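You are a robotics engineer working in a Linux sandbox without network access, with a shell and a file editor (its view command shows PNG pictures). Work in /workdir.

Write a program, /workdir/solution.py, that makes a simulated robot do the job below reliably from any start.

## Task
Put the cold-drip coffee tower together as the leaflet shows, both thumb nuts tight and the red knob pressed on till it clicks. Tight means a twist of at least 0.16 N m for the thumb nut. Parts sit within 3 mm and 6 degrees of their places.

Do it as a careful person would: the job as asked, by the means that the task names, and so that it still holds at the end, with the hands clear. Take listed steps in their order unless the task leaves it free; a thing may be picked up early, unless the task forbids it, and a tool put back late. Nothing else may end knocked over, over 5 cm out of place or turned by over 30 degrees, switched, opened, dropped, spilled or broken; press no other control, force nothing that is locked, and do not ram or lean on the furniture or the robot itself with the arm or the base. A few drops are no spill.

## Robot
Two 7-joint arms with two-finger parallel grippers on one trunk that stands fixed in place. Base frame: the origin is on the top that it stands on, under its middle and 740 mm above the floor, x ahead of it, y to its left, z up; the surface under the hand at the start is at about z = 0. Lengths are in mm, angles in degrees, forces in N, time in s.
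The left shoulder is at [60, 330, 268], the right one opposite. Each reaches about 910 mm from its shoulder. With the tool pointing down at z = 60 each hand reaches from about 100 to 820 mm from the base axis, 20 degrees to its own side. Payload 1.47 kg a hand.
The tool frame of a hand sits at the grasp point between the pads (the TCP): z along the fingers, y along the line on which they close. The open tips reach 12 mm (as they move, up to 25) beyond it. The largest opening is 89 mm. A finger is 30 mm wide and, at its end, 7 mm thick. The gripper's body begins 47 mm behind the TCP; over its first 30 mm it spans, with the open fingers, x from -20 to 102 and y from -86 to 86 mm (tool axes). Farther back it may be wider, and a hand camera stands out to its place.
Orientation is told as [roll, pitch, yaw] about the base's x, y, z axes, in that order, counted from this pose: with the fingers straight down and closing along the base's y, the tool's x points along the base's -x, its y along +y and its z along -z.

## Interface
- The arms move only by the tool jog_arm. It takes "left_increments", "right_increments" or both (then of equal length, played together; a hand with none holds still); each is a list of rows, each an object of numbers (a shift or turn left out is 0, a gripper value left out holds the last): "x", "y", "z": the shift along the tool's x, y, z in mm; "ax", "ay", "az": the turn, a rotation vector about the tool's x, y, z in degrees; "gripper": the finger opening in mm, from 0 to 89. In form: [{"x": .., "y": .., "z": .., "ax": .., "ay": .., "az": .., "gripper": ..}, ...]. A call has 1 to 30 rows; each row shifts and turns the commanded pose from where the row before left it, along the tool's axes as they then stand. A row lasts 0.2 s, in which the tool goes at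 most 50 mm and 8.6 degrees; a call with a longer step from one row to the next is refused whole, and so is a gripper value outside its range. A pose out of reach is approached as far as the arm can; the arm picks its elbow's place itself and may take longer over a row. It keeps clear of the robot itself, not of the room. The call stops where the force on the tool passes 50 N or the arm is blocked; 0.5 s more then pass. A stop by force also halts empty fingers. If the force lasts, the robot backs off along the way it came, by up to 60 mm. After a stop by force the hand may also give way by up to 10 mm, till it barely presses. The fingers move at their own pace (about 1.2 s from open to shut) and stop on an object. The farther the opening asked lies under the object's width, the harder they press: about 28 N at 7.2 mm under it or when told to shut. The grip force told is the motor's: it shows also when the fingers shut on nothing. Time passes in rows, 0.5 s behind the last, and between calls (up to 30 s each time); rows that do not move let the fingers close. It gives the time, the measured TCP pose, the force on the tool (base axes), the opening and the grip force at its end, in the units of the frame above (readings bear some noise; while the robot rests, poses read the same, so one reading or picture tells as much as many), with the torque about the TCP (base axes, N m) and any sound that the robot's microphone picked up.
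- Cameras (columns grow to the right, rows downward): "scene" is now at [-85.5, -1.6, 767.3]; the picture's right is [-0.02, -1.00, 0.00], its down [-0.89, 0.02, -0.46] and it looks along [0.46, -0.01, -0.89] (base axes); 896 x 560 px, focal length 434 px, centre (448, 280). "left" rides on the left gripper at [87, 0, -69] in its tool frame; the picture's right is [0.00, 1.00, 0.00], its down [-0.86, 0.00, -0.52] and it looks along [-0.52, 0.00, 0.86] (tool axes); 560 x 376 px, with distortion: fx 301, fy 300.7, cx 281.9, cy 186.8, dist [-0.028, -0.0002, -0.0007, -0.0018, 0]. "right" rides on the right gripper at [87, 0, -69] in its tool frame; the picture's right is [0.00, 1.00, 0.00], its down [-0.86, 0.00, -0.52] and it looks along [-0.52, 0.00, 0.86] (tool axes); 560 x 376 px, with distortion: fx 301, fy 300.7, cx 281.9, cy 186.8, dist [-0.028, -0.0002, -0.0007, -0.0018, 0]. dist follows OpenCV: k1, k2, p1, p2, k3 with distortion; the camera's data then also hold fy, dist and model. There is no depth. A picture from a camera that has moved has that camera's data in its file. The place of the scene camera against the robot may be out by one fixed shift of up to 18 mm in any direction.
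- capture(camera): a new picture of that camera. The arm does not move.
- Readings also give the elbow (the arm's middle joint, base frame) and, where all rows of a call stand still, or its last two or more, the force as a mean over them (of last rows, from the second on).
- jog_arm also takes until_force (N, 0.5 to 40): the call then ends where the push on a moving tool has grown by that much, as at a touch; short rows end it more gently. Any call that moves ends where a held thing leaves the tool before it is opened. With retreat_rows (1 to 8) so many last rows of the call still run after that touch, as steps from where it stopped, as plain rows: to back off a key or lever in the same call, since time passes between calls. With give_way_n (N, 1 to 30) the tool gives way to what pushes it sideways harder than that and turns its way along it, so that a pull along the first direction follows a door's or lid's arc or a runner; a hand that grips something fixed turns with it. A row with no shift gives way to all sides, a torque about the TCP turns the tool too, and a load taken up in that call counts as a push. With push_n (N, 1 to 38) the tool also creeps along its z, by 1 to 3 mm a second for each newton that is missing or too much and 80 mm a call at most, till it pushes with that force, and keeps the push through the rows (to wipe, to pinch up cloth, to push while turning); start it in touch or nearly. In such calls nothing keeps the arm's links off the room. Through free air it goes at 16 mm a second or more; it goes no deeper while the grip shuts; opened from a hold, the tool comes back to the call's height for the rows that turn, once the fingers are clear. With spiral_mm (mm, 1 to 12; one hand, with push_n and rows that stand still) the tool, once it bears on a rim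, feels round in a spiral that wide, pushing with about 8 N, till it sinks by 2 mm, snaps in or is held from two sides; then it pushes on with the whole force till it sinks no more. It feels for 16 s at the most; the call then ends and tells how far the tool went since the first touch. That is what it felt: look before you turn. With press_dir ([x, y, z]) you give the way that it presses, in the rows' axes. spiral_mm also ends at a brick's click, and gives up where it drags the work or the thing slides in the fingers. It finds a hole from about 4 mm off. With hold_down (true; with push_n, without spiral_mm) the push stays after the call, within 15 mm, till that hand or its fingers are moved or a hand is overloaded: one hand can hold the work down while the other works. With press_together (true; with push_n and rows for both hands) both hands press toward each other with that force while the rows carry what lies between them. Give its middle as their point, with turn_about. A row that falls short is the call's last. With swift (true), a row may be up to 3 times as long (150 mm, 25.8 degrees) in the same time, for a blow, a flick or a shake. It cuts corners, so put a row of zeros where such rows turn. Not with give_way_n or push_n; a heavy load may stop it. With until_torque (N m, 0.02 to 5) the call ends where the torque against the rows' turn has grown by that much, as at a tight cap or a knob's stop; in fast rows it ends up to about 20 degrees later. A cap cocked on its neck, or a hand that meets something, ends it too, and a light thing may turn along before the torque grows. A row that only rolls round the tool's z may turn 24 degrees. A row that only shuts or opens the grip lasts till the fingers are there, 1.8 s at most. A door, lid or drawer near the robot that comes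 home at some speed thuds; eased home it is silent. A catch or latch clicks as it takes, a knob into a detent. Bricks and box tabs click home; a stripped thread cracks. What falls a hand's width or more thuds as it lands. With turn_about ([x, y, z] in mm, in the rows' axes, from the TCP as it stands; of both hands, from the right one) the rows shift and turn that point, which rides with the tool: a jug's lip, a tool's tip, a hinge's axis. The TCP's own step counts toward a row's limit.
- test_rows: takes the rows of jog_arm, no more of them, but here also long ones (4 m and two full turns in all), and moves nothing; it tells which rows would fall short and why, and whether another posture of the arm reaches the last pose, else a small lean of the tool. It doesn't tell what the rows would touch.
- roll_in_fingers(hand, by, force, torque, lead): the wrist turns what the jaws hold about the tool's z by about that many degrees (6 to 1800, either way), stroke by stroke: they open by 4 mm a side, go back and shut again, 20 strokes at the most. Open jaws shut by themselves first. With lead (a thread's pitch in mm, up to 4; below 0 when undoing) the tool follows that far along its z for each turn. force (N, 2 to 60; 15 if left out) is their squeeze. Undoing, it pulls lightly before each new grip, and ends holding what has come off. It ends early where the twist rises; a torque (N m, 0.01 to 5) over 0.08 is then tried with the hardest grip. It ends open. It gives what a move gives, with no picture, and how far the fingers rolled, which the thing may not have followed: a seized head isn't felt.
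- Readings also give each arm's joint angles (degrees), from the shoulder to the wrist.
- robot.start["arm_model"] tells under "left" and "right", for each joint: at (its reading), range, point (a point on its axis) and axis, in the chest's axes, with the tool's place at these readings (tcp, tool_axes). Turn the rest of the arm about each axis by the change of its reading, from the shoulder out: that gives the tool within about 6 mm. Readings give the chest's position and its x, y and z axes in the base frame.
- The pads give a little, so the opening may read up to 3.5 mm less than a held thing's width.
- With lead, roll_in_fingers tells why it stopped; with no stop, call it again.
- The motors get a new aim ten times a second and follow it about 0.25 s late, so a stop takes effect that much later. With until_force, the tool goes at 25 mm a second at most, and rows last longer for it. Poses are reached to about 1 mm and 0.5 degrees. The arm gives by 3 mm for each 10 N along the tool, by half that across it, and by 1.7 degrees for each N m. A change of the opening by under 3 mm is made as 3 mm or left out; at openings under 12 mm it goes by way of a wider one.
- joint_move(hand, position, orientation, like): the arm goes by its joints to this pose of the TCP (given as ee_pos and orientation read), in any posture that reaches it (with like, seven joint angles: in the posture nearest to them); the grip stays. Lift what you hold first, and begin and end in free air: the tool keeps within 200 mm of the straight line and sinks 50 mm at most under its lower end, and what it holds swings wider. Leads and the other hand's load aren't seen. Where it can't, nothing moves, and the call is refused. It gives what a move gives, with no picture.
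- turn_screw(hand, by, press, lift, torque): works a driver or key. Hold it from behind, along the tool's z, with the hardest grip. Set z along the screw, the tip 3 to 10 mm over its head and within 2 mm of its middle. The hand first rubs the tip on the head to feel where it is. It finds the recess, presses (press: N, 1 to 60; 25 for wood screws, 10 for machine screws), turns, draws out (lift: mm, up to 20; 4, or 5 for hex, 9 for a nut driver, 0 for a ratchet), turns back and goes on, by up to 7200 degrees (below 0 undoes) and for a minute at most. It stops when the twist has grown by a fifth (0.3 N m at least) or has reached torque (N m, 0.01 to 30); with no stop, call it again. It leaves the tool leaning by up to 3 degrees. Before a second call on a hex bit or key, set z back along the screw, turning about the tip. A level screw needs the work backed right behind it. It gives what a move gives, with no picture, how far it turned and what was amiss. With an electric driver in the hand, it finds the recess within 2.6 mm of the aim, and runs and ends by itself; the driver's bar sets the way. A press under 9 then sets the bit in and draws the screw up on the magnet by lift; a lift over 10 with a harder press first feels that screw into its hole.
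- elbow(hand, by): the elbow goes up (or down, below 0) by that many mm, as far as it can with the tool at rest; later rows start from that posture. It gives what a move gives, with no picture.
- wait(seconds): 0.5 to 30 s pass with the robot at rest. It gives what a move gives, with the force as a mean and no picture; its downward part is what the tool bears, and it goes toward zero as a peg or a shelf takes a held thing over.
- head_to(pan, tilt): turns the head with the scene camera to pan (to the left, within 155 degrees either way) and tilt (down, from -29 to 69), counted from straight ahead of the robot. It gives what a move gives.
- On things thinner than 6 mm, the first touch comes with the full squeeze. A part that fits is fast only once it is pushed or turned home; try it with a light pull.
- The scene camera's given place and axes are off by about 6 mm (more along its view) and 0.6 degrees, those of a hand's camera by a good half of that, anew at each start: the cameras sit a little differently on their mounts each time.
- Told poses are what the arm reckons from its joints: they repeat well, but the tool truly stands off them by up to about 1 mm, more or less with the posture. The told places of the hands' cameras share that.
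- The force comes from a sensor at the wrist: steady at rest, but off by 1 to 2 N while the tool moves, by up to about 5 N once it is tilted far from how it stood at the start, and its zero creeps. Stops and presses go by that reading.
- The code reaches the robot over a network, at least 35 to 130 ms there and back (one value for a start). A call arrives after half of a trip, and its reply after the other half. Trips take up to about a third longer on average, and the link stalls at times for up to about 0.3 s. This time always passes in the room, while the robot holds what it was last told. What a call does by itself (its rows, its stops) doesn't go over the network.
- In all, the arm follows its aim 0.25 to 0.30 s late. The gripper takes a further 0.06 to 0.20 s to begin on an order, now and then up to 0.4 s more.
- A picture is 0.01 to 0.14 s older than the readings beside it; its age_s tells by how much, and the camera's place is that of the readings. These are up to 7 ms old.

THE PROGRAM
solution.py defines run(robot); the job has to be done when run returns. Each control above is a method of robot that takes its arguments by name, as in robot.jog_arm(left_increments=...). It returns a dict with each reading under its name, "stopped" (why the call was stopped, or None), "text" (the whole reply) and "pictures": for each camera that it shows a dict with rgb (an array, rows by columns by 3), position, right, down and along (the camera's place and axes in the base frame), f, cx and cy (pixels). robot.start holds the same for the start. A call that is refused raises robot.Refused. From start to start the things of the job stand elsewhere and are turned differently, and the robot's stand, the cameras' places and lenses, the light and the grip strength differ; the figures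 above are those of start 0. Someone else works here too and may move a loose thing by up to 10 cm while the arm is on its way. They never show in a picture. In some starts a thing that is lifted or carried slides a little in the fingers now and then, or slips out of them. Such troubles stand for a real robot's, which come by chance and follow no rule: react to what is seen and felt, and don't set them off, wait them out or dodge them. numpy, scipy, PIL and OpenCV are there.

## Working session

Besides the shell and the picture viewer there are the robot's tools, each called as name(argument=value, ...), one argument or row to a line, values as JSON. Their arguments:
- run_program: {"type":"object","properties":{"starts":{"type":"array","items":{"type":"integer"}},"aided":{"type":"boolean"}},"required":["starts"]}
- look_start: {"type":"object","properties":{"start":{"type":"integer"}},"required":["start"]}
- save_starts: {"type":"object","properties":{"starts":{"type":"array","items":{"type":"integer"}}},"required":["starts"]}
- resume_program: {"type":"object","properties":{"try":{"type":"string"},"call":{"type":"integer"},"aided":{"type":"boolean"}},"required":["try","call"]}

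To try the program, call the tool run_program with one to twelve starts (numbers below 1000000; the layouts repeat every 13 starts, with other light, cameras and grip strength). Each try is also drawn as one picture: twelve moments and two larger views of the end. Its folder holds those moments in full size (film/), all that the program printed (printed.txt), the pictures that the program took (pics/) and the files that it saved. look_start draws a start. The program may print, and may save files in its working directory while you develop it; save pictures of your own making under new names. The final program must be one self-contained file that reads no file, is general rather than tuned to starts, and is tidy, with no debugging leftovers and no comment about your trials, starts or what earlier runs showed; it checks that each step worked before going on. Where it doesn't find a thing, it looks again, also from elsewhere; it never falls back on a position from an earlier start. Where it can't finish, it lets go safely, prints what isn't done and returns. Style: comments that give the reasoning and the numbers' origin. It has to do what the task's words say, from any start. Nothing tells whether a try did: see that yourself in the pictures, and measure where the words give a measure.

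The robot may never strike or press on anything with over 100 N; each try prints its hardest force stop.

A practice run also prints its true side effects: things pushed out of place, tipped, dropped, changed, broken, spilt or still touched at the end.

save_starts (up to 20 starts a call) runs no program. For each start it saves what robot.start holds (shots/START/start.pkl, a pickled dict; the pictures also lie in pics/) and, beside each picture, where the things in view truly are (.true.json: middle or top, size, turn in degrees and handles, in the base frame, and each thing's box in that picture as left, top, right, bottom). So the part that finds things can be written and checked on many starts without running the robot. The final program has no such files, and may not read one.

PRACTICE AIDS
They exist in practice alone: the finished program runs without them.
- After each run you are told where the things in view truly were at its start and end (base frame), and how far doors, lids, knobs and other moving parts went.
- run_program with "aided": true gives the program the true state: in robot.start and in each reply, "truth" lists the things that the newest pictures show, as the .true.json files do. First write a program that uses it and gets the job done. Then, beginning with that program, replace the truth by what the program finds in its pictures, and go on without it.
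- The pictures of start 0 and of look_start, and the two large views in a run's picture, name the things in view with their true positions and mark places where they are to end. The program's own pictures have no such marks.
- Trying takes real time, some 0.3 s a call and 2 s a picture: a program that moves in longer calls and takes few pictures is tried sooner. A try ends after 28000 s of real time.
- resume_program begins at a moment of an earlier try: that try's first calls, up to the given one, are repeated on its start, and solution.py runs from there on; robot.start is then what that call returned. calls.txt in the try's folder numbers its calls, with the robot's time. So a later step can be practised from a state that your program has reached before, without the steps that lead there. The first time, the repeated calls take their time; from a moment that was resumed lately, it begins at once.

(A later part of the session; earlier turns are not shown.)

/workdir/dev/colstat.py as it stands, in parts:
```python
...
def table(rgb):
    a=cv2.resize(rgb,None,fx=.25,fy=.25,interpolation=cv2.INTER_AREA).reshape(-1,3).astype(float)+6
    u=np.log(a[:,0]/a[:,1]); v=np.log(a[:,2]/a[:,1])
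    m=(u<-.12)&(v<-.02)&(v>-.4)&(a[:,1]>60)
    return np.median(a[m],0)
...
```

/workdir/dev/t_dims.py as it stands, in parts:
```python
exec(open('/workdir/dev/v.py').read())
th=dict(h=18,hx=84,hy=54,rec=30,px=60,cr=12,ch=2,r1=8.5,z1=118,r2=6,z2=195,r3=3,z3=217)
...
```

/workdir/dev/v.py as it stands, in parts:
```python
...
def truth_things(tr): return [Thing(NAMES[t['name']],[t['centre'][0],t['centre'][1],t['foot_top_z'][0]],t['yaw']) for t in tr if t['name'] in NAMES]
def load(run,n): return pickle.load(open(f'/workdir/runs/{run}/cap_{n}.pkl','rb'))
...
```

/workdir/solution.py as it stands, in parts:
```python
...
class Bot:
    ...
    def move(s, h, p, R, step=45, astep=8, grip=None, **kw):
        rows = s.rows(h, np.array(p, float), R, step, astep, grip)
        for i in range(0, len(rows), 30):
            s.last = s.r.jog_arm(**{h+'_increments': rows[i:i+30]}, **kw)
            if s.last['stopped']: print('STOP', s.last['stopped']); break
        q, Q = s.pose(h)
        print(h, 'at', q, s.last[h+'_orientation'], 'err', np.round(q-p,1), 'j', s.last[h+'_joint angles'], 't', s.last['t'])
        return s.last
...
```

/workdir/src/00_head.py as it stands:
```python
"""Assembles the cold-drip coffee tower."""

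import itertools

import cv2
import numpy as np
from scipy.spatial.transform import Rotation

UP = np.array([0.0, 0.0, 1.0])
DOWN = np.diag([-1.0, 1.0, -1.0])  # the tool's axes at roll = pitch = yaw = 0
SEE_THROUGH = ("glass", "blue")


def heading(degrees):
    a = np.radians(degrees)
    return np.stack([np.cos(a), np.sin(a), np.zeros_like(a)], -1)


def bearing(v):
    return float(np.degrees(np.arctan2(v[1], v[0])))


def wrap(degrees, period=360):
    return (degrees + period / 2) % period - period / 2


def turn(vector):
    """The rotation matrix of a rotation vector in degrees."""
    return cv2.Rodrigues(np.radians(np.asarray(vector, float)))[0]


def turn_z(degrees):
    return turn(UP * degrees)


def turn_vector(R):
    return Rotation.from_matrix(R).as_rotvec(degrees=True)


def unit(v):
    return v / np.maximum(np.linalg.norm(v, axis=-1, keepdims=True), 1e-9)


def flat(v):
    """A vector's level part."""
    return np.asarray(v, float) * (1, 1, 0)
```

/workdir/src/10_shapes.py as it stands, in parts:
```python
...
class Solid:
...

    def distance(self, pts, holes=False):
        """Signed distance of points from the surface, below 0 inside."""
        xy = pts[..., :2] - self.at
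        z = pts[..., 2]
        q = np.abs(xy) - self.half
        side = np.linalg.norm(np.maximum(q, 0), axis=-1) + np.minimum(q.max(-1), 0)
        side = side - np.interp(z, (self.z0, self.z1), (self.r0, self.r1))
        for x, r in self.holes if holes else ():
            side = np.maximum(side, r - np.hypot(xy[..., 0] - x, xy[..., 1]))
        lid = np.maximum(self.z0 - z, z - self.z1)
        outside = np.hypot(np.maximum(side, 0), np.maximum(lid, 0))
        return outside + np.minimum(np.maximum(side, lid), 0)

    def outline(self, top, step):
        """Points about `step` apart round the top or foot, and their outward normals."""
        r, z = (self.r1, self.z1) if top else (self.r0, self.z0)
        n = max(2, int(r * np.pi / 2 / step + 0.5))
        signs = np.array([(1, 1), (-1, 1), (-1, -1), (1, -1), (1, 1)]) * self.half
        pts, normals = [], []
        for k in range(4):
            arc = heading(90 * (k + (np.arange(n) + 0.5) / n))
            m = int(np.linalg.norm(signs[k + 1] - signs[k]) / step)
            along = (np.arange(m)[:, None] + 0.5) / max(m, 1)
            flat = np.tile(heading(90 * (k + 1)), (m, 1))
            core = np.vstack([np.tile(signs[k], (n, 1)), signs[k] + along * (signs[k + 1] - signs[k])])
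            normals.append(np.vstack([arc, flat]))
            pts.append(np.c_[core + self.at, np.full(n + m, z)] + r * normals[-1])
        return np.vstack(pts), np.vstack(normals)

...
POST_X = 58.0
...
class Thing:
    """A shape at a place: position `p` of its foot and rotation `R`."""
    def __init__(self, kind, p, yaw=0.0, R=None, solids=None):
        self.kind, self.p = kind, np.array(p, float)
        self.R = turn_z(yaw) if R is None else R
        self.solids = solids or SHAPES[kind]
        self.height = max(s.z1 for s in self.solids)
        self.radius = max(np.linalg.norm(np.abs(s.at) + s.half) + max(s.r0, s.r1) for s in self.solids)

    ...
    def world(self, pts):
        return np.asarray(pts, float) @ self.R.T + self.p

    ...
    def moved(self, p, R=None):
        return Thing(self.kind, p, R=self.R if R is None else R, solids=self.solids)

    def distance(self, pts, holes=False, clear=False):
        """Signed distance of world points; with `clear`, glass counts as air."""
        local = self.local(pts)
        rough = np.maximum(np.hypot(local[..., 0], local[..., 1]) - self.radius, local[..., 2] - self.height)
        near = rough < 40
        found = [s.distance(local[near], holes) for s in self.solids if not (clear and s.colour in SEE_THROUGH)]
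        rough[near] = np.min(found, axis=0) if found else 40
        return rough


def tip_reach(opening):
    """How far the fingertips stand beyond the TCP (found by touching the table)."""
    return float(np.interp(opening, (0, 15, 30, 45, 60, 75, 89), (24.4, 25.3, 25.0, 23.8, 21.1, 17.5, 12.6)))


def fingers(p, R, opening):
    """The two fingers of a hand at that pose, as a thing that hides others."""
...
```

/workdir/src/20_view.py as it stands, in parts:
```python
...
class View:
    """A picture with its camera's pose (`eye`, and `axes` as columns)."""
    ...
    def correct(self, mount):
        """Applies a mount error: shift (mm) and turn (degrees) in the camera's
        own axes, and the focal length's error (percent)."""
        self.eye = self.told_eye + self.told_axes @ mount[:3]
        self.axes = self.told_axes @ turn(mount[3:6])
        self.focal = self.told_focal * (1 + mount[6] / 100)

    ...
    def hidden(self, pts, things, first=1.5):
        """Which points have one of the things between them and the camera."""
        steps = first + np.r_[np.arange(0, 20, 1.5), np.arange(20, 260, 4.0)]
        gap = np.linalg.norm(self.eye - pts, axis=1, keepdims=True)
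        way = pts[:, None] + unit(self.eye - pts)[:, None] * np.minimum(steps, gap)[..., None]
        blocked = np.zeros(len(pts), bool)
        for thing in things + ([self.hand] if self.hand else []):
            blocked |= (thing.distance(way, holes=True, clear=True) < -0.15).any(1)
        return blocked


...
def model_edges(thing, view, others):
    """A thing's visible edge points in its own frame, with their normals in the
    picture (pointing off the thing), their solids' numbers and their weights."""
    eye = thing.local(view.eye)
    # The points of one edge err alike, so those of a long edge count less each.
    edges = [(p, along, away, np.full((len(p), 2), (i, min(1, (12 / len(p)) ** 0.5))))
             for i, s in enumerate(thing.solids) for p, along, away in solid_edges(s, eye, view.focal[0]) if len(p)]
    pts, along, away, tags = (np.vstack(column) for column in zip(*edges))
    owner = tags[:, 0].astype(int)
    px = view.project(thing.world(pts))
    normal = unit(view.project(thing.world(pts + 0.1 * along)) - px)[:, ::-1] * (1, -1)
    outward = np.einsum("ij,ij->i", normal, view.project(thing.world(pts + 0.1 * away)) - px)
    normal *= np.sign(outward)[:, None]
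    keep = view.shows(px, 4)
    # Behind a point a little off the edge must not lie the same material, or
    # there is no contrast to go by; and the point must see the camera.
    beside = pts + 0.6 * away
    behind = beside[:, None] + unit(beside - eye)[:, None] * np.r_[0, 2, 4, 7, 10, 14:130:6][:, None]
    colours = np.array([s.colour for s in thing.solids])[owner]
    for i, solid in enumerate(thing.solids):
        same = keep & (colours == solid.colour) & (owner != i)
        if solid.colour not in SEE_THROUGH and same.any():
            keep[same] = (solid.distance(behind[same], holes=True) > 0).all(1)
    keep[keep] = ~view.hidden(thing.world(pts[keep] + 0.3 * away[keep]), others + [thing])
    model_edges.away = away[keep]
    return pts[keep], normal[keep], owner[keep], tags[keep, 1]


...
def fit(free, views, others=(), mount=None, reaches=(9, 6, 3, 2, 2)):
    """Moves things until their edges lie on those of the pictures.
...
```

View /workdir/tmp/a.png

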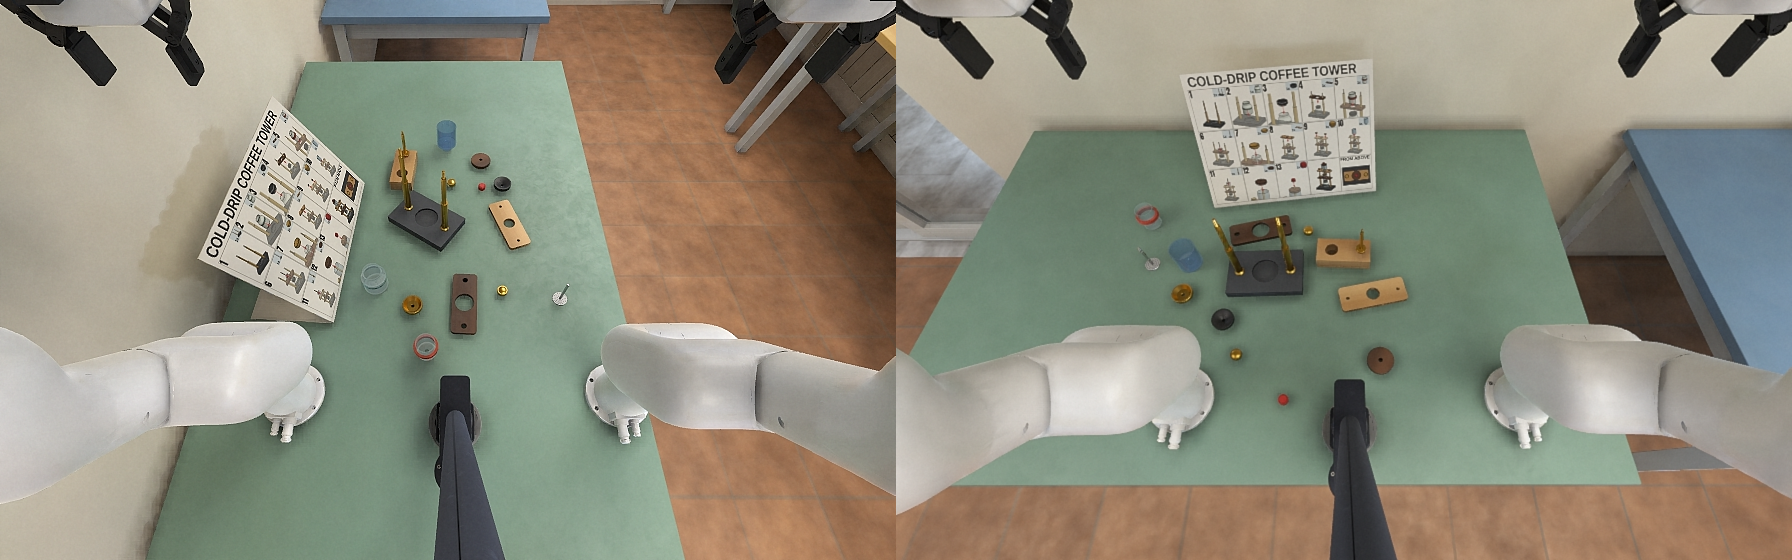

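```bash
cd /workdir; python3 - <<'E'
s=open('src/10_shapes.py').read()
s=s.replace('''    def distance(self, pts, holes=False, clear=False):
        """Signed distance of world points; with `clear`, glass counts as air."""
        local = self.local(pts)
        rough = np.maximum(np.hypot(local[..., 0], local[..., 1]) - self.radius, local[..., 2] - self.height)
        near = rough < 40
        found = [s.distance(local[near], holes) for s in self.solids if not (clear and s.colour in SEE_THROUGH)]
        rough[near] = np.min(found, axis=0) if found else 40
        return rough
''','''    def seen_from(self, p, R):
        """The thing in the frame of a tool at that pose."""
        return self.moved((self.p - p) @ R, R.T @ self.R)

    def carried_by(self, p, R):
        """The reverse: a thing given in a tool's frame, with the tool at that pose."""
        return self.moved(p + R @ self.p, R @ self.R)

    def distance(self, pts, clear=False, exact=40):
        """Signed distance of world points, a lower bound beyond `exact` mm.
        With `clear`, glass counts as air."""
        local = self.local(pts)
        rough = np.maximum(np.hypot(local[..., 0], local[..., 1]) - self.radius, local[..., 2] - self.height)
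        near = rough < exact
        if near.any():
            found = [s.distance(local[near]) for s in self.solids if not (clear and s.colour in SEE_THROUGH)]
            rough[near] = np.min(found, axis=0) if found else exact
        return rough

    def rims(self):
        """World points round the top and foot of each of its solids."""
        return self.world(np.vstack([s.outline(top, 6)[0] for s in self.solids for top in (False, True)]))
''')
s=s.replace('def distance(self, pts, holes=False):','def distance(self, pts):').replace('for x, r in self.holes if holes else ():','for x, r in self.holes:')
s=s.replace('''        self.radius = max(''','''        self.is_round = not any(s.half.any() for s in self.solids)
        self.radius = max(''')
s=s.replace('''            flat = np.tile(heading(90 * (k + 1)), (m, 1))''','''            side = np.tile(heading(90 * (k + 1)), (m, 1))''').replace('np.vstack([arc, flat])','np.vstack([arc, side])')
s+='''

def box(x, y, z):
    """Points 5 mm apart over the faces of a box, given as three (from, to) pairs."""
    ticks = [np.linspace(a, b, int(abs(b - a) / 5) + 2) for a, b in (x, y, z)]
    pts = np.stack(np.meshgrid(*ticks), -1).reshape(-1, 3)
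    return pts[((pts == pts.min(0)) | (pts == pts.max(0))).any(1)]


@functools.lru_cache(maxsize=None)
def hand_points(opening):
    """The hand's skin in its tool frame, as measured in the other hand's pictures."""
    tip, inner = tip_reach(opening), opening / 2
    knuckle = np.interp(opening, (0, 24, 58, 89), (56, 65, 79, 87))
    knuckle_z = tip - np.interp(opening, (0, 24, 58, 89), (62, 67, 74, 80))
    half = [box((-15.5, 15.5), (inner, inner + 7.5), (tip - 11, tip)),
            box((-16, 16), (inner, inner + 15), (tip - 45, tip - 10))]
    for share in np.linspace(0, 1, 9):
        y, z = inner + 17 + share * (knuckle - inner - 17), tip - 45 + share * (knuckle_z - tip + 45)
        half += [box((-8, 8), (y - 4, y), (z - 4, z + 3))]
    half += [box((-8, 8), (52, knuckle), (knuckle_z - 20, knuckle_z))]
    body = [box((-x, x), (-53, 53), z) for x, z in ((21, (-77, -47)), (30, (-105, -77)), (37, (-160, -105)))]
    camera = [box((-57, -30), (-18, 18), (-121, -79)), box((78, 114), (-14, 14), (-102, -66))]
    camera += [box((x, x + 4), (-6, 6), (0.62 * x - 152, 0.62 * x - 136)) for x in range(37, 80, 6)]
    return np.vstack(half + [pts * (1, -1, 1) for pts in half] + body + camera)
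'''
open('src/10_shapes.py','w').write(s)
s=open('src/20_view.py').read()
s=s.replace(', holes=True, clear=True',', clear=True').replace('solid.distance(behind[same], holes=True)','solid.distance(behind[same])')
open('src/20_view.py','w').write(s)
s=open('src/00_head.py').read()
s=s.replace('import itertools\n','import collections\nimport functools\nimport itertools\n')
s=s.rstrip()+'''


def length(v):
    return float(np.linalg.norm(v))


def tool_axes(camera, tilt=0.0):
    """The tool's axes with the fingers down and the camera on the side of that
    bearing; `tilt` swings the fingertips toward the camera's side."""
    return turn_z(camera + 180) @ DOWN @ turn((0, tilt, 0))


def camera_side(R):
    """The bearing of the hand's camera; the closing line gives it at any tilt."""
    return bearing(R[:, 1]) + 90


class Trouble(Exception):
    """Something did not go as planned."""
'''
open('src/00_head.py','w').write(s)
E
cat > src/40_arm.py <<'E'


# ---------------------------------------------------------------- arms

class Link:
    """The robot, and the newest of each of its readings."""

    def __init__(self, robot):
        self.robot, self.now = robot, dict(robot.start)

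    def __call__(self, control, **arguments):
        try:
            reply = getattr(self.robot, control)(**arguments)
        except self.robot.Refused as refusal:
            raise Trouble(f"{control} was refused: {refusal}") from None
        self.now.update(reply)
        return reply


class Arm:
    """One arm: its kinematics, its moves, its camera and what it holds."""

    def __init__(self, link, side):
        self.link, self.side = link, side
        model, chest = link.now["arm_model"][side], np.array(link.now["chest position"])
        chest_axes = np.array(link.now["chest axes"])
        self.rest = np.array(model["at"])
        self.limits = np.array(model["range"]) + (4, -4)
        self.pivots = np.array(model["point"]) @ chest_axes + chest
        self.axles = unit(np.array(model["axis"]) @ chest_axes)
        self.rest_p = np.array(model["tcp"]) @ chest_axes + chest
        self.rest_R = Rotation.from_matrix((np.array(model["tool_axes"]) @ chest_axes).T).as_matrix()
        self.shoulder = flat(self.pivots[0])
        self.mount = np.zeros(7)  # the camera's mount error, see View.correct
        self.held = None  # the held thing, in the tool's frame
        self.aim = self.pose  # rows add to the commanded pose, so it is tracked here

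    def reading(self, name):
        return np.array(self.link.now[f"{self.side}_{name}"], float)

    @property
    def pose(self):
        angles = self.reading("orientation")
        return self.reading("ee_pos"), Rotation.from_euler("xyz", angles, degrees=True).as_matrix() @ DOWN

    @property
    def opening(self):
        return float(self.reading("grip_width"))

    def chain(self, joints):
        """The tool's pose and each joint's point and axis at these angles."""
        R, shift = np.eye(3), np.zeros(3)
        points, axles = np.zeros((7, 3)), np.zeros((7, 3))
        for k, change in enumerate(joints - self.rest):
            points[k], axles[k] = R @ self.pivots[k] + shift, R @ self.axles[k]
            R = R @ turn(self.axles[k] * change)
            shift = points[k] - R @ self.pivots[k]
        return R @ self.rest_p + shift, R @ self.rest_R, points, axles

    def polar(self, p, R):
        """Bearing and distance from the shoulder, and the hand's turn against that bearing."""
        out = flat(p) - self.shoulder
        return bearing(out), length(out), wrap(camera_side(R) - bearing(out))

    def solve(self, p, R):
        """Joint angles for a pose with the elbow straight up, or None. Past 150
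        degrees of wrist turn the arm would leave that posture by itself."""
        around, _, twist = self.polar(p, R)
        if abs(twist) > 150:
            return None
        side = np.sign(self.shoulder[1])
        joints = np.array([-side * around, 0, 0, 90, 0, 90, side * twist])
        for _ in range(30):
            at, axes, points, axles = self.chain(joints)
            # 200 mm count as much as a radian; the last row holds the third joint at zero.
            miss = np.r_[(p - at) / 200, np.radians(turn_vector(R @ axes.T)), -0.05 * np.radians(joints[2])]
            if length(miss[:6]) < 0.002:
                return joints
            slope = np.vstack([np.cross(axles, at - points).T / 200, axles.T, 0.05 * np.eye(7)[2]])
            step = np.degrees(np.linalg.solve(slope.T @ slope + 1e-4 * np.eye(7), slope.T @ miss))
            joints = np.clip(joints + step * min(1, 25 / np.abs(step).max()), *self.limits.T)
        return None

    def balls(self, joints):
        """Centres and radii of balls that cover the arm from the upper arm to the wrist."""
        points = self.chain(joints)[2]
        links = [np.linspace(points[a], points[b], n) for a, b, n in ((1, 3, 6), (3, 5, 8), (5, 6, 3))]
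        return np.vstack(links), np.r_[np.full(14, 62.0), 62, 58, 45]

    def move(self, poses, step=40.0, touch=None, rest=1):
        """Goes through the poses in straight lines, `step` mm a row. With `touch`
        it stops at that many newtons. Tells whether it was stopped."""
        way = [self.aim]
        for p, R in poses:
            p0, R0 = way[-1]
            swing = turn_vector(R0.T @ R)
            n = int(max(length(p - p0) / step, length(swing) / 8)) + 1
            way += [(p0 + (p - p0) * k / n, R0 @ turn(swing * k / n)) for k in range(1, n + 1)]
        way += [way[-1]] * rest
        while len(way) > 1:
            leg, way = way[:31], way[30:]
            rows = [dict(zip(("x", "y", "z", "ax", "ay", "az"), np.r_[(b - a) @ A, turn_vector(A.T @ B)].tolist()))
                    for (a, A), (b, B) in zip(leg, leg[1:])]
            reply = self.link("jog_arm", **{f"{self.side}_increments": rows}, **({"until_force": touch} if touch else {}))
            if reply["stopped"]:
                # A stop leaves the commanded pose on the line, where the tool has got to.
                here = self.pose[0]
                line = [(a + (b - a) * share, A) for (a, A), (b, _) in zip(leg, leg[1:]) for share in np.linspace(0, 1, 41)]
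                self.aim = min(line, key=lambda pose: length(pose[0] - here))
                return True
            self.aim = leg[-1]
        return False

    def go(self, poses, step=40.0, touch=None):
        """A move through free air, which must end where it was sent."""
        p, R = poses[-1]
        for _ in range(3):
            if self.move(poses, step, touch):
                raise Trouble(f"the {self.side} hand met something on its way")
            if length(self.pose[0] - p) < 2.0 and length(turn_vector(self.pose[1].T @ R)) < 0.8:
                return
            if length(self.pose[0] - p) > 15:
                break
            self.aim, poses = self.pose, [(p, R)]
        self.aim = self.pose
        raise Trouble(f"the {self.side} hand fell short")

    def shift(self, by, step=40.0, touch=None):
        return self.move([(self.aim[0] + by, self.aim[1])], step, touch)

    def swing_to(self, p, R):
        """Goes by the joints, which also restores the elbow-up posture."""
        angles = Rotation.from_matrix(R @ DOWN).as_euler("xyz", degrees=True)
        self.link("joint_move", hand=self.side, position=p.tolist(), orientation=angles.tolist(),
                  like=self.solve(p, R).tolist())
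        self.aim = (p, R)

    def grip(self, opening):
        self.link("jog_arm", **{f"{self.side}_increments": [{"gripper": float(np.clip(opening, 0, 89))}]})

    def look(self):
        """A picture from the hand's camera, once the arm has come to rest."""
        self.link("wait", seconds=0.5)
        view = View(self.link("capture", camera=self.side)["pictures"][self.side], fingers(*self.pose, self.opening))
        view.correct(self.mount)
        return view

    def routes(self, p, R, z):
        """Ways to a pose by way of the height z, in arcs round the shoulder, on
        which the wrist never winds up: direct, and by a point in front of it."""
        def raised(at):
            # With the tool down the wrist is 76 mm short of the TCP and reaches 635 mm from z = 21.
            out = flat(at) - self.shoulder
            return self.shoulder + unit(out) * np.clip(length(out), 200, 76 + np.sqrt(635 ** 2 - (z - 21) ** 2)) + z * UP

        def arc(start, end):
            (a0, r0, t0), (a1, r1, t1) = self.polar(*start), self.polar(*end)
            swing = a1 - a0 + t1 - t0
            lean = turn_vector(start[1].T @ turn_z(-swing) @ end[1])
            n = int(max(length(end[0] - start[0]) / 30, abs(swing) / 7.5, length(lean) / 7.5)) + 1
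            return [(self.shoulder + heading(a0 + s * (a1 - a0)) * (r0 + s * (r1 - r0)) + z * UP,
                     turn_z(s * swing) @ start[1] @ turn(s * lean)) for s in np.arange(1, n + 1) / n]

        def line(a, b, axes):
            return [(at, axes) for at in np.linspace(a, b, int(length(b - a) / 30) + 2)[1:]]

        p0, R0 = self.aim
        start, end = (raised(p0), R0), (raised(p), R)
        up, down = line(p0, start[0], R0), line(end[0], p, R)
        yield up + arc(start, end) + down
        (a0, _, _), (a1, _, _) = self.polar(*start), self.polar(*end)
        for around in ((a0 + a1) / 4, -35 * np.sign(self.shoulder[1])):
            front = self.shoulder + 330 * heading(around) + z * UP
            before, after = (front, turn_z(around - a0) @ R0), (front, turn_z(around - a1) @ R)
            yield up + arc(start, before) + arc(before, after) + arc(after, end) + down
E
cat > src/50_job.py <<'E'


# ---------------------------------------------------------------- the job

# One step of the leaflet. The part is lined up on `onto`. Its foot ends `seat` mm
# over the base's foot, and the close fit begins `entry` mm above that. It is
# gripped across `width`, with the fingertips `tips` mm over its foot.
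Step = collections.namedtuple("Step", "kind onto seat entry width tips x", defaults=[0.0])
STEPS = [
    Step("carafe", "base", 18.0, 4.0, 58, 26.0),
    Step("funnel", "carafe", 73.0, 7.0, 48, 9.0),
    Step("walnut", "base", 119.0, 76.5, 58, 2.5),
    Step("cylinder", "walnut", 99.0, 30.0, 42, 43.0),
    Step("filter", "cylinder", 101.0, 56.0, 6, 59.0),
    Step("dish", "filter", 151.0, 22.0, 46, 8.0),
    Step("beech", "base", 195.5, 21.5, 58, 2.5),
    Step("nut", "base", 205.5, 11.5, 24, 6.5, -POST_X),
    Step("nut", "base", 205.5, 11.5, 24, 6.5, POST_X),
    Step("tank", "beech", 185.5, 20.0, 56, 52.0),
    Step("valve", "tank", 178.0, 30.0, 8, 84.0),
    Step("lid", "valve", 256.5, 29.5, 56, 9.0),
    Step("knob", "valve", 276.0, 10.0, 20, 5.0),
]
Grasp = collections.namedtuple("Grasp", "score arm camera tilt opening")
TOUCH = 4.0  # N; the wrist's reading wanders by 1 to 2 N on the move


class Job:
    def __init__(self, robot):
        self.link = Link(robot)
        self.arms = [Arm(self.link, side) for side in ("left", "right")]
        self.fixed = [Thing("mast", (0, 0, 0))] + [Thing("column", arm.shoulder) for arm in self.arms]
        self.loose = []  # all that stands about on the table
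        self.tower = []  # the base and the parts on it
        self.room = None  # the table's outline as rows of (normal, offset)

    @property
    def base(self):
        return self.tower[0]

    def things(self, *but):
        return [t for t in self.fixed + self.loose + self.tower if t not in but]

    # ------------------------------------------------------------ planning

    def gap(self, arm, p, R, opening, held=None, but=()):
        """The least distance of hand, arm and load from anything, up to 30 mm."""
        joints = arm.solve(p, R)
        if joints is None:
            return -np.inf
        skin = p + hand_points(round(opening)) @ R.T
        if held:
            skin = np.vstack([skin, held.carried_by(p, R).rims()])
        centres, radii = arm.balls(joints)
        gap = 30.0
        for thing in self.things(*but):
            if length(flat(thing.p - p)) < thing.radius + 260:
                gap = min(gap, thing.distance(skin).min())
            if thing.height + thing.p[2] > 100 and thing.kind != "column":
                gap = min(gap, (thing.distance(centres, exact=100) - radii).min())
        for other in self.arms:
            if other is not arm:
                theirs, sizes = other.balls(other.reading("joint angles"))
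                theirs, sizes = np.vstack([theirs, other.pose[0] + 60 * UP]), np.r_[sizes, 105]
                mine, own = np.vstack([centres, p - 60 * R[:, 2]]), np.r_[radii, 105]
                gap = min(gap, (np.linalg.norm(mine[:, None] - theirs, axis=2) - own[:, None] - sizes).min())
        if self.room is not None:
            gap = min(gap, -(skin[::7, :2] @ self.room[:, :2].T + self.room[:, 2]).max(),
                      -(centres[:, :2] @ self.room[:, :2].T + self.room[:, 2] + radii[:, None]).max())
        return float(gap if skin[:, 2].min() > 1.5 else min(gap, 0))

    def way_gap(self, arm, poses, opening, held=None, but=(), least=0.0):
        """The least gap along a way; it gives up once that is under `least`."""
        gap = np.inf
        for p, R in poses:
            gap = min(gap, self.gap(arm, p, R, opening, held, but))
            if gap < least:
                break
        return gap

    def travel(self, arm, p, R):
        """Takes the hand to a pose over the top of everything, by the lowest clear way."""
        opening, held = arm.opening, arm.held
        hang = -min(held.carried_by(np.zeros(3), R).rims()[:, 2].min(), -35) if held else 35
        # The valve in its holder, 114 mm, is the tallest thing that might stand there unseen.
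        lowest = max(arm.aim[0][2], p[2], 125 + hang)
        ends = min(self.gap(arm, *arm.aim, opening, held), self.gap(arm, p, R, opening, held))
        for margin in (min(20, ends - 1), min(6, ends - 2)):
            for z in np.arange(lowest, max(lowest + 1, 520), 40):
                for route in arm.routes(p, R, z):
                    if self.way_gap(arm, route, opening, held, least=margin) >= margin:
                        return arm.go(route, step=31 if held else 45)
        raise Trouble(f"the {arm.side} hand has no clear way")

    def park(self, arm):
        """Up and in front of its own shoulder, where it hides little of the table."""
        p, R = arm.shoulder + (230, 0, 540), tool_axes(0)
        if length(arm.pose[0] - p) > 10:
            self.travel(arm, p, R)
        if abs(arm.reading("joint angles")[2]) > 10:
            arm.swing_to(p, R)

    @staticmethod
    def grasp_pose(step, thing, camera, tilt):
        """Where the tool must be to hold a thing; tilted, a corner of the fingers hangs lower."""
        R = tool_axes(camera, tilt)
        tips = max(step.tips, 2.5 + 15.5 * abs(np.sin(np.radians(tilt))))
        return thing.p + tips * UP - tip_reach(step.width) * R[:, 2], R

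    @staticmethod
    def way_out(thing, p, R):
        """From a grasp straight up out of any socket, then back along the fingers."""
        lifted = p + (36 if thing.kind == "valve" else 8) * UP
        return [(p, R)] + [(lifted - back * R[:, 2], R) for back in (0, 25, 50, 75)]

    @staticmethod
    def sides(thing):
        """The camera's bearings from which a thing can be gripped."""
        return np.arange(0, 360, 10.0) if thing.is_round else (thing.yaw, thing.yaw + 180)

    def best_pick(self, step, thing, arm, tilt):
        best = Grasp(-np.inf, arm, 0, tilt, 0)
        for camera, spare in itertools.product(self.sides(thing), (20, 10)):
            p, R = self.grasp_pose(step, thing, camera, tilt)
            _, distance, twist = arm.polar(p, R)
            # Past 10 mm more room is no gain; a wound wrist and a stretched arm cost a little.
            cost = abs(twist) / 90 + abs(distance - 420) / 200 + (20 - spare) / 4
            if 10 - cost > best.score:
                way, opening = self.way_out(thing, p, R), step.width + spare
                least = best.score + cost
                gap = min(self.way_gap(arm, way, opening, but=[thing], least=least), 10)
                if gap > max(least, 1.5) and self.gap(arm, p, R, opening) > 1.5:
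                    best = Grasp(gap - cost, arm, camera, tilt, opening)
        return best

    def seat_of(self, step):
        """The part where it belongs, on the axis of what takes it."""
        onto = next(t for t in self.tower if t.kind == step.onto)
        at = flat(onto.world((step.x, 0, onto.height))) + (self.base.p[2] + step.seat) * UP
        return Thing(step.kind, at, R=self.base.R)

    def clear_height(self, step):
        """How far over its seat a part passes above the whole tower."""
        return max(t.p[2] + t.height for t in self.tower) + 18 - self.base.p[2] - step.seat

    def best_place(self, step, arm, tilt):
        best = Grasp(-np.inf, arm, 0, tilt, 0)
        seat = self.seat_of(step)
        rises = np.linspace(0, self.clear_height(step), 8)
        onto = [t for t in self.tower if t.height + t.p[2] < seat.p[2] + step.tips + 10 and t is not self.base]
        for camera in self.sides(seat):
            p, R = self.grasp_pose(step, seat, camera, tilt)
            _, distance, twist = arm.polar(p, R)
            cost = abs(twist) / 90 + abs(distance - 420) / 200
            if 10 - cost > best.score:
                way, least = [(p + rise * UP, R) for rise in rises], best.score + cost
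                gap = min(self.way_gap(arm, way, step.width + 12, but=onto, least=least), 10)
                if gap > max(least, 1.5) and self.gap(arm, p, R, step.width + 12) > 0.5:
                    best = Grasp(gap - cost, arm, camera, tilt, step.width + 12)
        return best

    def plan(self, step, thing):
        """The best grasp, and whether the part can go from it straight into the tower."""
        options = []
        for tilt in (0, 15, -15, 30, -30, 42, -42):
            for arm in self.arms:
                pick = self.best_pick(step, thing, arm, tilt)
                if np.isfinite(pick.score):
                    place = self.best_place(step, arm, tilt)
                    # Setting a part down on the way is worth as much as 6 mm of room; the valve can't stand.
                    options.append((min(pick.score, place.score + 4) - abs(tilt) / 8, pick, True))
                    if thing.kind != "valve":
                        options.append((pick.score - 6 - abs(tilt) / 8, pick, False))
            if options and tilt <= 0 and max(o[0] for o in options) > 6 - abs(tilt) / 8:
                break
        options = [o for o in options if np.isfinite(o[0])]
        if not options:
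            raise Trouble(f"no hand can get at the {thing.kind}")
        return max(options, key=lambda o: o[0])[1:]

    # ------------------------------------------------------------ calibration

    def calibrate(self, arm):
        """Finds the hand camera's mount error from views of the tower from all sides."""
        out = flat(self.base.p) - arm.shoulder
        around = bearing(out)
        over = arm.shoulder + unit(out) * np.clip(length(out), 260, 570)
        views = []
        for back, z, twist in ((0, 380, -120), (0, 270, -120), (0, 270, -40), (0, 270, 40), (0, 270, 120), (70, 290, 120)):
            p, R = over - back * unit(out) + z * UP, tool_axes(around + twist)
            if self.gap(arm, p, R, arm.opening) > 10:
                self.travel(arm, p, R)
                views.append(arm.look())
        found, = fit([(self.base, (10, 10, 0.5, 0.2, 0.2, 3))], views, mount=arm.mount, reaches=(16, 12, 8, 5, 3, 2, 2))
        note("calibrated", arm.side, arm.mount, found, self.base.p, self.base.yaw)
        if found < 0.6:
            raise Trouble(f"the {arm.side} camera doesn't make out the tower's base")
        return views

    # ------------------------------------------------------------ picking

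    def pick(self, step, thing):
        grasp, direct = self.plan(step, thing)
        arm = grasp.arm
        note("plan", thing.kind, arm.side, grasp[2:], grasp.score, direct)
        for other in self.arms:
            if other is not arm:
                self.park(other)
        way = self.way_out(thing, *self.grasp_pose(step, thing, grasp.camera, grasp.tilt))
        self.travel(arm, *way[-1])
        arm.grip(grasp.opening)
        view = arm.look()
        spread = (8, 8, 0.4, 0.2, 0.2, 0 if thing.is_round else 4)
        found, = fit([(thing, spread)], [view], self.things(thing))
        note("hover", found, thing.p, thing.yaw)
        camera = grasp.camera if thing.is_round else grasp.camera + wrap(thing.yaw - grasp.camera, 180)
        way = self.way_out(thing, *self.grasp_pose(step, thing, camera, grasp.tilt))
        arm.go(way[-1:])
        arm.go(way[-2::-1], step=5, touch=TOUCH)
        arm.grip(step.width - 10)
        if abs(arm.opening - step.width + 0.5) > 2.5:
            raise Trouble(f"the fingers didn't close on the {thing.kind}")
        view = arm.look()
        found, = fit([(thing, (3, 3, 0.3, 0.2, 0.2, 0 if thing.is_round else 2))], [view], self.things(thing), reaches=(6, 3, 2, 2))
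        arm.held = thing.seen_from(*arm.pose)
        note("held", found, arm.held.p, arm.opening)
        self.loose.remove(thing)
        arm.go(way[1:], step=15)
        return grasp, direct

    # ------------------------------------------------------------ placing

    def measure(self, step, arm, close):
        """Looks where the tower and the held part are, in one and the same picture."""
        view = arm.look()
        part = arm.held.carried_by(*arm.pose)
        base = self.base
        riders = [t.seen_from(base.p, base.R) for t in self.tower[1:]]
        found, = fit([(base, (3, 3, 0.7, 0.1, 0.1, 1))], [view], self.things(base) + [part], reaches=(6, 4, 3, 2, 2))
        self.tower[1:] = [t.carried_by(base.p, base.R) for t in riders]
        onto = next(t for t in self.tower if t.kind == step.onto)
        before = onto.p
        seen = 0
        if onto is not base and close:
            seen, = fit([(onto, (1, 1, 0.2, 0.1, 0.1, 0 if onto.is_round else 0.3))], [view], self.things(onto) + [part], reaches=(4, 3, 2, 2))
        own, = fit([(part, (1, 1, 0.3, 0.3, 0.3, 0 if part.is_round else 1))], [view], self.things(), reaches=(4, 3, 2, 2))
        held = part.seen_from(*arm.pose)
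        note("measure", found, base.p, base.yaw, "onto", seen, onto.p - before, "held", own, held.p - arm.held.p)
        arm.held = held

    def pose_for(self, arm, goal, camera):
        """The tool's pose that brings the held part to the goal, the camera near that bearing."""
        part = arm.held.carried_by(*arm.pose)
        R = arm.pose[1]
        swing = wrap(camera - camera_side(R))
        if not part.is_round:
            swing += wrap(goal.yaw - part.yaw - swing, 180)
        R = turn(np.degrees(np.cross(turn_z(swing) @ part.R[:, 2], UP))) @ turn_z(swing) @ R
        return goal.p - R @ arm.held.p, R

    def line_up(self, arm, p, R, above):
        """Sinks toward `above` mm over the pose while steering the measured pose
        onto its line; the joints stick, so a full correction would overshoot."""
        for _ in range(8):
            height = max(above, arm.aim[0][2] - p[2] - 1.5)
            miss, twist = flat(p - arm.pose[0]), turn_vector(R @ arm.pose[1].T)
            note("  line", miss[:2], twist, height)
            if height == above and length(miss) < 0.3 and length(twist) < 0.25:
                return
            at = flat(arm.aim[0]) + 0.6 * miss + (p[2] + height) * UP
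            arm.move([(at, turn(0.6 * twist) @ arm.aim[1])], rest=2)

    def place(self, step, arm, tilt):
        hold = self.best_place(step, arm, tilt)
        note("place", hold[2:], hold.score)
        p, R = self.pose_for(arm, self.seat_of(step), hold.camera)
        high = self.clear_height(step)
        self.travel(arm, p + high * UP, R)
        self.measure(step, arm, False)
        p, R = self.pose_for(arm, self.seat_of(step), hold.camera)
        arm.go([(p + high * UP, R)])
        arm.go([(p + (step.entry + 9) * UP, R)], step=5, touch=TOUCH)
        self.measure(step, arm, True)
        p, R = self.pose_for(arm, self.seat_of(step), hold.camera)
        arm.go([(p + (step.entry + 9) * UP, R)])
        self.line_up(arm, p, R, step.entry + 3)
        stopped = arm.shift(-(step.entry + 9) * UP, step=1.5, touch=TOUCH)
        self.link("wait", seconds=0.5)
        left = arm.pose[0][2] - p[2]
        note("down", stopped, arm.pose[0] - p, arm.reading("force"), arm.reading("wrist_torque"))
        if left > 3.5 and step.kind not in ("nut", "knob"):
            self.link("jog_arm", **{f"{arm.side}_increments": [{}] * 5}, push_n=8, spiral_mm=3, press_dir=(-UP @ R).tolist())
            note("spiral", self.link.now["text"][:300], arm.pose[0] - p)
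            arm.aim = arm.pose
            stopped = arm.shift(-(arm.pose[0][2] - p[2] + 6) * UP, step=1.5, touch=TOUCH)
            note("down", stopped, arm.pose[0] - p, arm.reading("force"), arm.reading("wrist_torque"))
        if step.kind == "nut":
            for _ in range(3):
                self.link("roll_in_fingers", hand=arm.side, by=1800, force=15, torque=0.22, lead=1)
                note("roll", self.link.now["text"][:400], arm.pose[0] - p, arm.reading("wrist_torque"))
                arm.aim = arm.pose
                if arm.pose[0][2] - p[2] < 1.5:
                    break
        if step.kind == "knob":
            for force in (10, 15, 20):
                arm.shift(-10 * UP, step=1, touch=force)
                note("press", self.link.now["text"][:200], arm.pose[0] - p, arm.reading("force"))
                if "click" in self.link.now["text"]:
                    break
        part = arm.held.carried_by(*arm.pose)
        arm.grip(hold.opening)
        arm.held = None
        self.tower.append(part)
        arm.go([(arm.aim[0] + (high + 10) * UP, arm.aim[1])], step=15)
        view = arm.look()
        before = part.p
        found, = fit([(part, (2, 2, 1, 0.5, 0.5, 0 if part.is_round else 1))], [view], self.things(part), reaches=(5, 3, 2, 2))
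        note("check", found, part.p - before, self.base.local(part.p))

    def run(self):
        for arm in self.arms:
            p, R = arm.pose
            arm.move([(flat(p) + max(p[2], 400) * UP, R)])
        for arm in self.arms:
            arm.swing_to(arm.shoulder + (230, 0, 540), tool_axes(0))
        self.survey()
        for arm in self.arms:
            self.calibrate(arm)
            self.park(arm)
        for step in STEPS:
            thing = next(t for t in self.loose if t.kind == step.kind)
            grasp, direct = self.pick(step, thing)
            self.place(step, grasp.arm, grasp.tilt)
        for arm in self.arms:
            self.park(arm)


def run(robot):
    Job(robot).run()
E
cat > dev/hook.py <<'E'


# ======== dev hooks
import sys, pickle, traceback, time, copy
np.set_printoptions(precision=2, suppress=True, linewidth=200)
NAMES={'tower base':'base','glass carafe':'carafe','drip funnel':'funnel','walnut shelf':'walnut','grounds cylinder':'cylinder','stemmed filter':'filter','spreader dish':'dish','beech shelf':'beech','water tank':'tank','drip valve':'valve','tank lid':'lid','thumb nut':'nut','valve knob':'knob','draining holder':'holder','leaflet':'leaflet'}
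JOB=[]; LOG=[]; LOOKS=[]
def note(*a):
    j=JOB[0]
    LOG[0].write('%.0f #%d '%(j.link.now['t'],len(LOOKS)-1)+' '.join(('%.2f'%x if isinstance(x,float) else str(np.array(x,float)) if isinstance(x,tuple) else str(x)) for x in a).replace('\n',' | ')+'\n'); LOG[0].flush()
_call=Link.__call__
def _logged(self,control,**kw):
    r=_call(self,control,**kw)
    LOG[1].write('%s %s -> %s\n'%(control,{k:(len(v) if k.endswith('increments') else v) for k,v in kw.items()},r.get('text','').replace('\n',' | ')[:900]))
    if control=='capture':
        j=JOB[0]; c=kw['camera']; pic=dict(r['pictures'][c]); name='look_%03d'%len(LOOKS); LOOKS.append(name)
        cv2.imwrite(name+'.png',pic.pop('rgb')[:,:,::-1])
        arm=[a for a in j.arms if a.side==c]
        pk=lambda ts:[(t.kind,t.p,t.R) for t in ts]
        pickle.dump(dict(pic=pic,camera=c,state={k:v for k,v in self.now.items() if k not in('pictures','truth')},truth=r.get('truth'),loose=pk(j.loose),tower=pk(j.tower),
            mount=arm[0].mount.copy() if arm else None,held=pk([arm[0].held])[0] if arm and arm[0].held else None),open(name+'.pkl','wb'))
    return r
Link.__call__=_logged
def _truth_survey(self):
    self.link('head_to',pan=0,tilt=62)
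    tr=list(self.link.now['truth'])+list(self.link('capture',camera='scene')['truth']); seen=[]
    for t in tr:
        if t['name'] in NAMES and not any(t['name']==s['name'] and length(np.subtract(t['centre'],s['centre']))<15 for s in seen): seen.append(t)
    ts=[Thing(NAMES[t['name']],[t['centre'][0],t['centre'][1],t['foot_top_z'][0]],t['yaw']) for t in seen]
    self.tower=[t for t in ts if t.kind=='base']; self.loose=[t for t in ts if t.kind!='base']
if not hasattr(Job,'survey'): Job.survey=_truth_survey
_init=Job.__init__
def _i(self,robot): JOB.append(self); _init(self,robot)
Job.__init__=_i
_run=run
def run(robot):
    LOG.extend([open('log.txt','w'),open('wire.txt','w')]); t0=time.process_time()
    try: _run(robot)
    except Exception:
        LOG[0].write(traceback.format_exc()); print(traceback.format_exc()[-300:])
    note('END cpu',time.process_time()-t0)
    for f in LOG: f.close()
E
cat > build.sh <<'E'
#!/bin/sh
# sh build.sh [dev]
cd /workdir
if [ "$1" = dev ]; then cat src/*.py dev/hook.py > solution.py; else cat src/*.py | python3 dev/strip.py > solution.py; fi
python3 -m py_compile solution.py
E
sh build.sh dev
cat > dev/t_plan.py <<'E'
exec(open('/workdir/dev/v.py').read())
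import json
def note(*a): print(*a)
class Fake: pass
for n in map(int,sys.argv[1:]):
    r=Fake(); r.start=pickle.load(open(f'/workdir/shots/{n}/start.pkl','rb')); j=Job(r)
    tr=[]
    for m in (n,n+13,n+26):
      for f in glob.glob(f'/workdir/shots/{m}/pics/*.true.json'):
        for t in json.load(open(f))['things']:
            if not any(t['name']==s['name'] and length(np.subtract(t['centre'],s['centre']))<15 for s in tr): tr.append(t)
    ts=truth_things(tr); j.tower=[t for t in ts if t.kind=='base']; j.loose=[t for t in ts if t.kind!='base']
    for a in j.arms:
        p=a.shoulder+(230,0,540); j.link.now[a.side+'_ee_pos']=p; j.link.now[a.side+'_joint angles']=a.solve(p,tool_axes(0))
    out=[]; t0=time.time()
    for st in STEPS:
        c=[t for t in j.loose if t.kind==st.kind]
        if not c: out.append(st.kind+':MISSING')
        else:
            try:
                g,d=j.plan(st,c[0]); pl=j.best_place(st,g.arm,g.tilt)
                out.append('%s:%s%s %.0f/%.0f%s'%(st.kind[:4],g.arm.side[0],'' if not g.tilt else '(%d)'%g.tilt,g.score,pl.score,'' if d else ' RELOC'))
            except Trouble as e: out.append(st.kind+':NONE')
            j.loose.remove(c[0])
        j.tower.append(j.seat_of(st))
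    print(n,'%.0fs'%(time.time()-t0),', '.join(out))
E
(python3 dev/t_plan.py 0 1 2 3 4 5 6 & python3 dev/t_plan.py 7 8 9 10 11 12; wait) 2>&1 | tail -30
```

```text
7 33s cara:l 10/2, funn:l 9/6, waln:r(15) 0/-inf RELOC, cyli:r 9/10, filt:l 10/10, dish:l 8/10, beec:l 9/9, nut:r 10/10, nut:l 10/10, tank:r 10/10, valv:r 10/10, lid:r 9/10, knob:MISSING
8 44s cara:l 10/-inf RELOC, funn:r 9/6, waln:r 9/5, cyli:l 10/10, filt:l 9/10, dish:r 9/10, beec:l 9/9, nut:r 10/10, nut:l(-15) 9/10, tank:r 10/10, valv:r 10/10, lid:l 10/10, knob:l 10/10
9 33s cara:r 9/4, funn:l 10/8, waln:r 9/5, cyli:l 10/10, filter:MISSING, dish:r 10/10, beec:l 9/10, nut:r 9/10, nut:r 10/10, tank:l(15) 9/10, valv:r 10/10, lid:l 10/10, knob:r(-15) 10/10
10 48s cara:l 9/2, funn:r 10/8, waln:r 8/4, cyli:l 10/10, filt:l(-30) 8/-inf RELOC, dish:l 10/10, beec:l(-15) 9/9, nut:l 10/9, nut:r 10/10, tank:l 10/10, valv:r 10/10, lid:l 10/10, knob:r 10/10
11 24s carafe:MISSING, funn:l 9/5, waln:l 10/4, cyli:r(15) 9/8, filt:l 9/9, dish:r(15) 9/9, beec:r 9/8, nut:r 10/9, nut:r 10/9, tank:l 10/9, valv:l 10/9, lid:l 10/9, knob:r 9/9
12 59s cara:r(15) 9/-inf RELOC, funn:l 9/7, waln:l 9/5, cyli:l 9/10, filt:r 9/10, dish:l 9/10, beec:l 9/10, nut:r(-15) 9/10, nut:l 9/10, tank:r 10/10, valv:r 10/10, lid:l 10/10, knob:l(15) 9/10
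0 22s cara:l 9/3, funn:r 10/6, waln:l 9/5, cyli:l 10/10, filt:r 10/10, dish:l 10/10, beec:r 9/9, nut:r 9/10, nut:r 10/10, tank:l(15) 9/10, valv:r 10/10, lid:l 10/10, knob:l 9/10
1 48s cara:l 10/-inf RELOC, funn:l 10/6, waln:l 8/5, cyli:l 10/10, filter:MISSING, dish:r 10/10, beec:r 9/10, nut:r(-15) 8/10, nut:r 10/10, tank:r 10/10, valv:r 10/10, lid:l 10/10, knob:l(15) 9/10
2 34s cara:r 9/5, funn:l 9/7, waln:l 9/5, cyli:r 10/10, filt:r 10/10, dish:r 9/10, beech:NONE, nut:r 10/10, nut:r(-15) 9/10, tank:l 9/10, valv:r 9/10, lid:l(15) 9/10, knob:r 10/10
3 25s cara:l 9/4, funn:r 9/6, waln:r 9/4, cyli:r 10/9, filt:r 9/9, dish:r 10/9, beec:r 10/9, nut:l 9/10, nut:l 10/9, tank:l(15) 8/10, valv:l 9/10, lid:r 9/9, knob:r 9/9
4 41s cara:l 9/4, funn:l 10/7, waln:r 9/4, cyli:l 10/9, filt:l 10/9, dish:l(-30) 9/7, beec:l(15) 0/9, nut:r 10/10, nut:r(-15) 9/10, tank:l 10/9, valv:r 9/10, lid:l 9/9, knob:r 9/10
5 31s carafe:MISSING, funn:r 9/7, waln:r 8/4, cyli:l 10/9, filt:l 10/9, dish:l 9/9, beec:l 10/9, nut:r 9/7, nut:r(15) 9/9, tank:l 9/9, valv:l 10/9, lid:l 10/9, knob:r(-15) 9/9
6 43s cara:r 10/2, funn:l 10/6, waln:l 9/5, cyli:l 10/10, filt:l 9/10, dish:r 9/10, beech:NONE, nut:r 9/10, nut:l 9/10, tank:r 10/10, valv:r 10/10, lid:l(15) 8/10, knob:l(-15) 9/10
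```

```bash
cd /workdir; cat > dev/maps.py <<'E'
exec(open('/workdir/dev/v.py').read())
import json
def layout(n):
    tr=[]
    for m in (n,n+13,n+26):
      for f in glob.glob(f'/workdir/shots/{m}/pics/*.true.json'):
        for t in json.load(open(f))['things']:
            if not any(t['name']==s['name'] and length(np.subtract(t['centre'],s['centre']))<15 for s in tr): tr.append(t)
    return truth_things(tr)
if __name__=='__main__':
  ims=[]
  for n in map(int,sys.argv[1:]):
    im=np.full((420,520,3),255,np.uint8); f=lambda p:np.c_[260-p[:,1]*.55,400-p[:,0]*.55].round().astype(np.int32)
    for t in layout(n)+[Thing('mast',(0,0,0)),Thing('column',(60,330,0)),Thing('column',(60,-330,0))]:
        for s in t.solids[:4]: cv2.polylines(im,[f(t.world(s.outline(True,4)[0]))],True,(0,0,0),1)
        cv2.putText(im,t.kind[:4],tuple(int(v) for v in f(t.p[None])[0]),0,.4,(0,0,255))
    cv2.putText(im,str(n),(5,20),0,.7,(255,0,0),2); ims.append(im)
  cv2.imwrite('/workdir/tmp/a.png',np.hstack(ims))
E
python3 dev/maps.py 2 6 7
```

```text
(no output)
```

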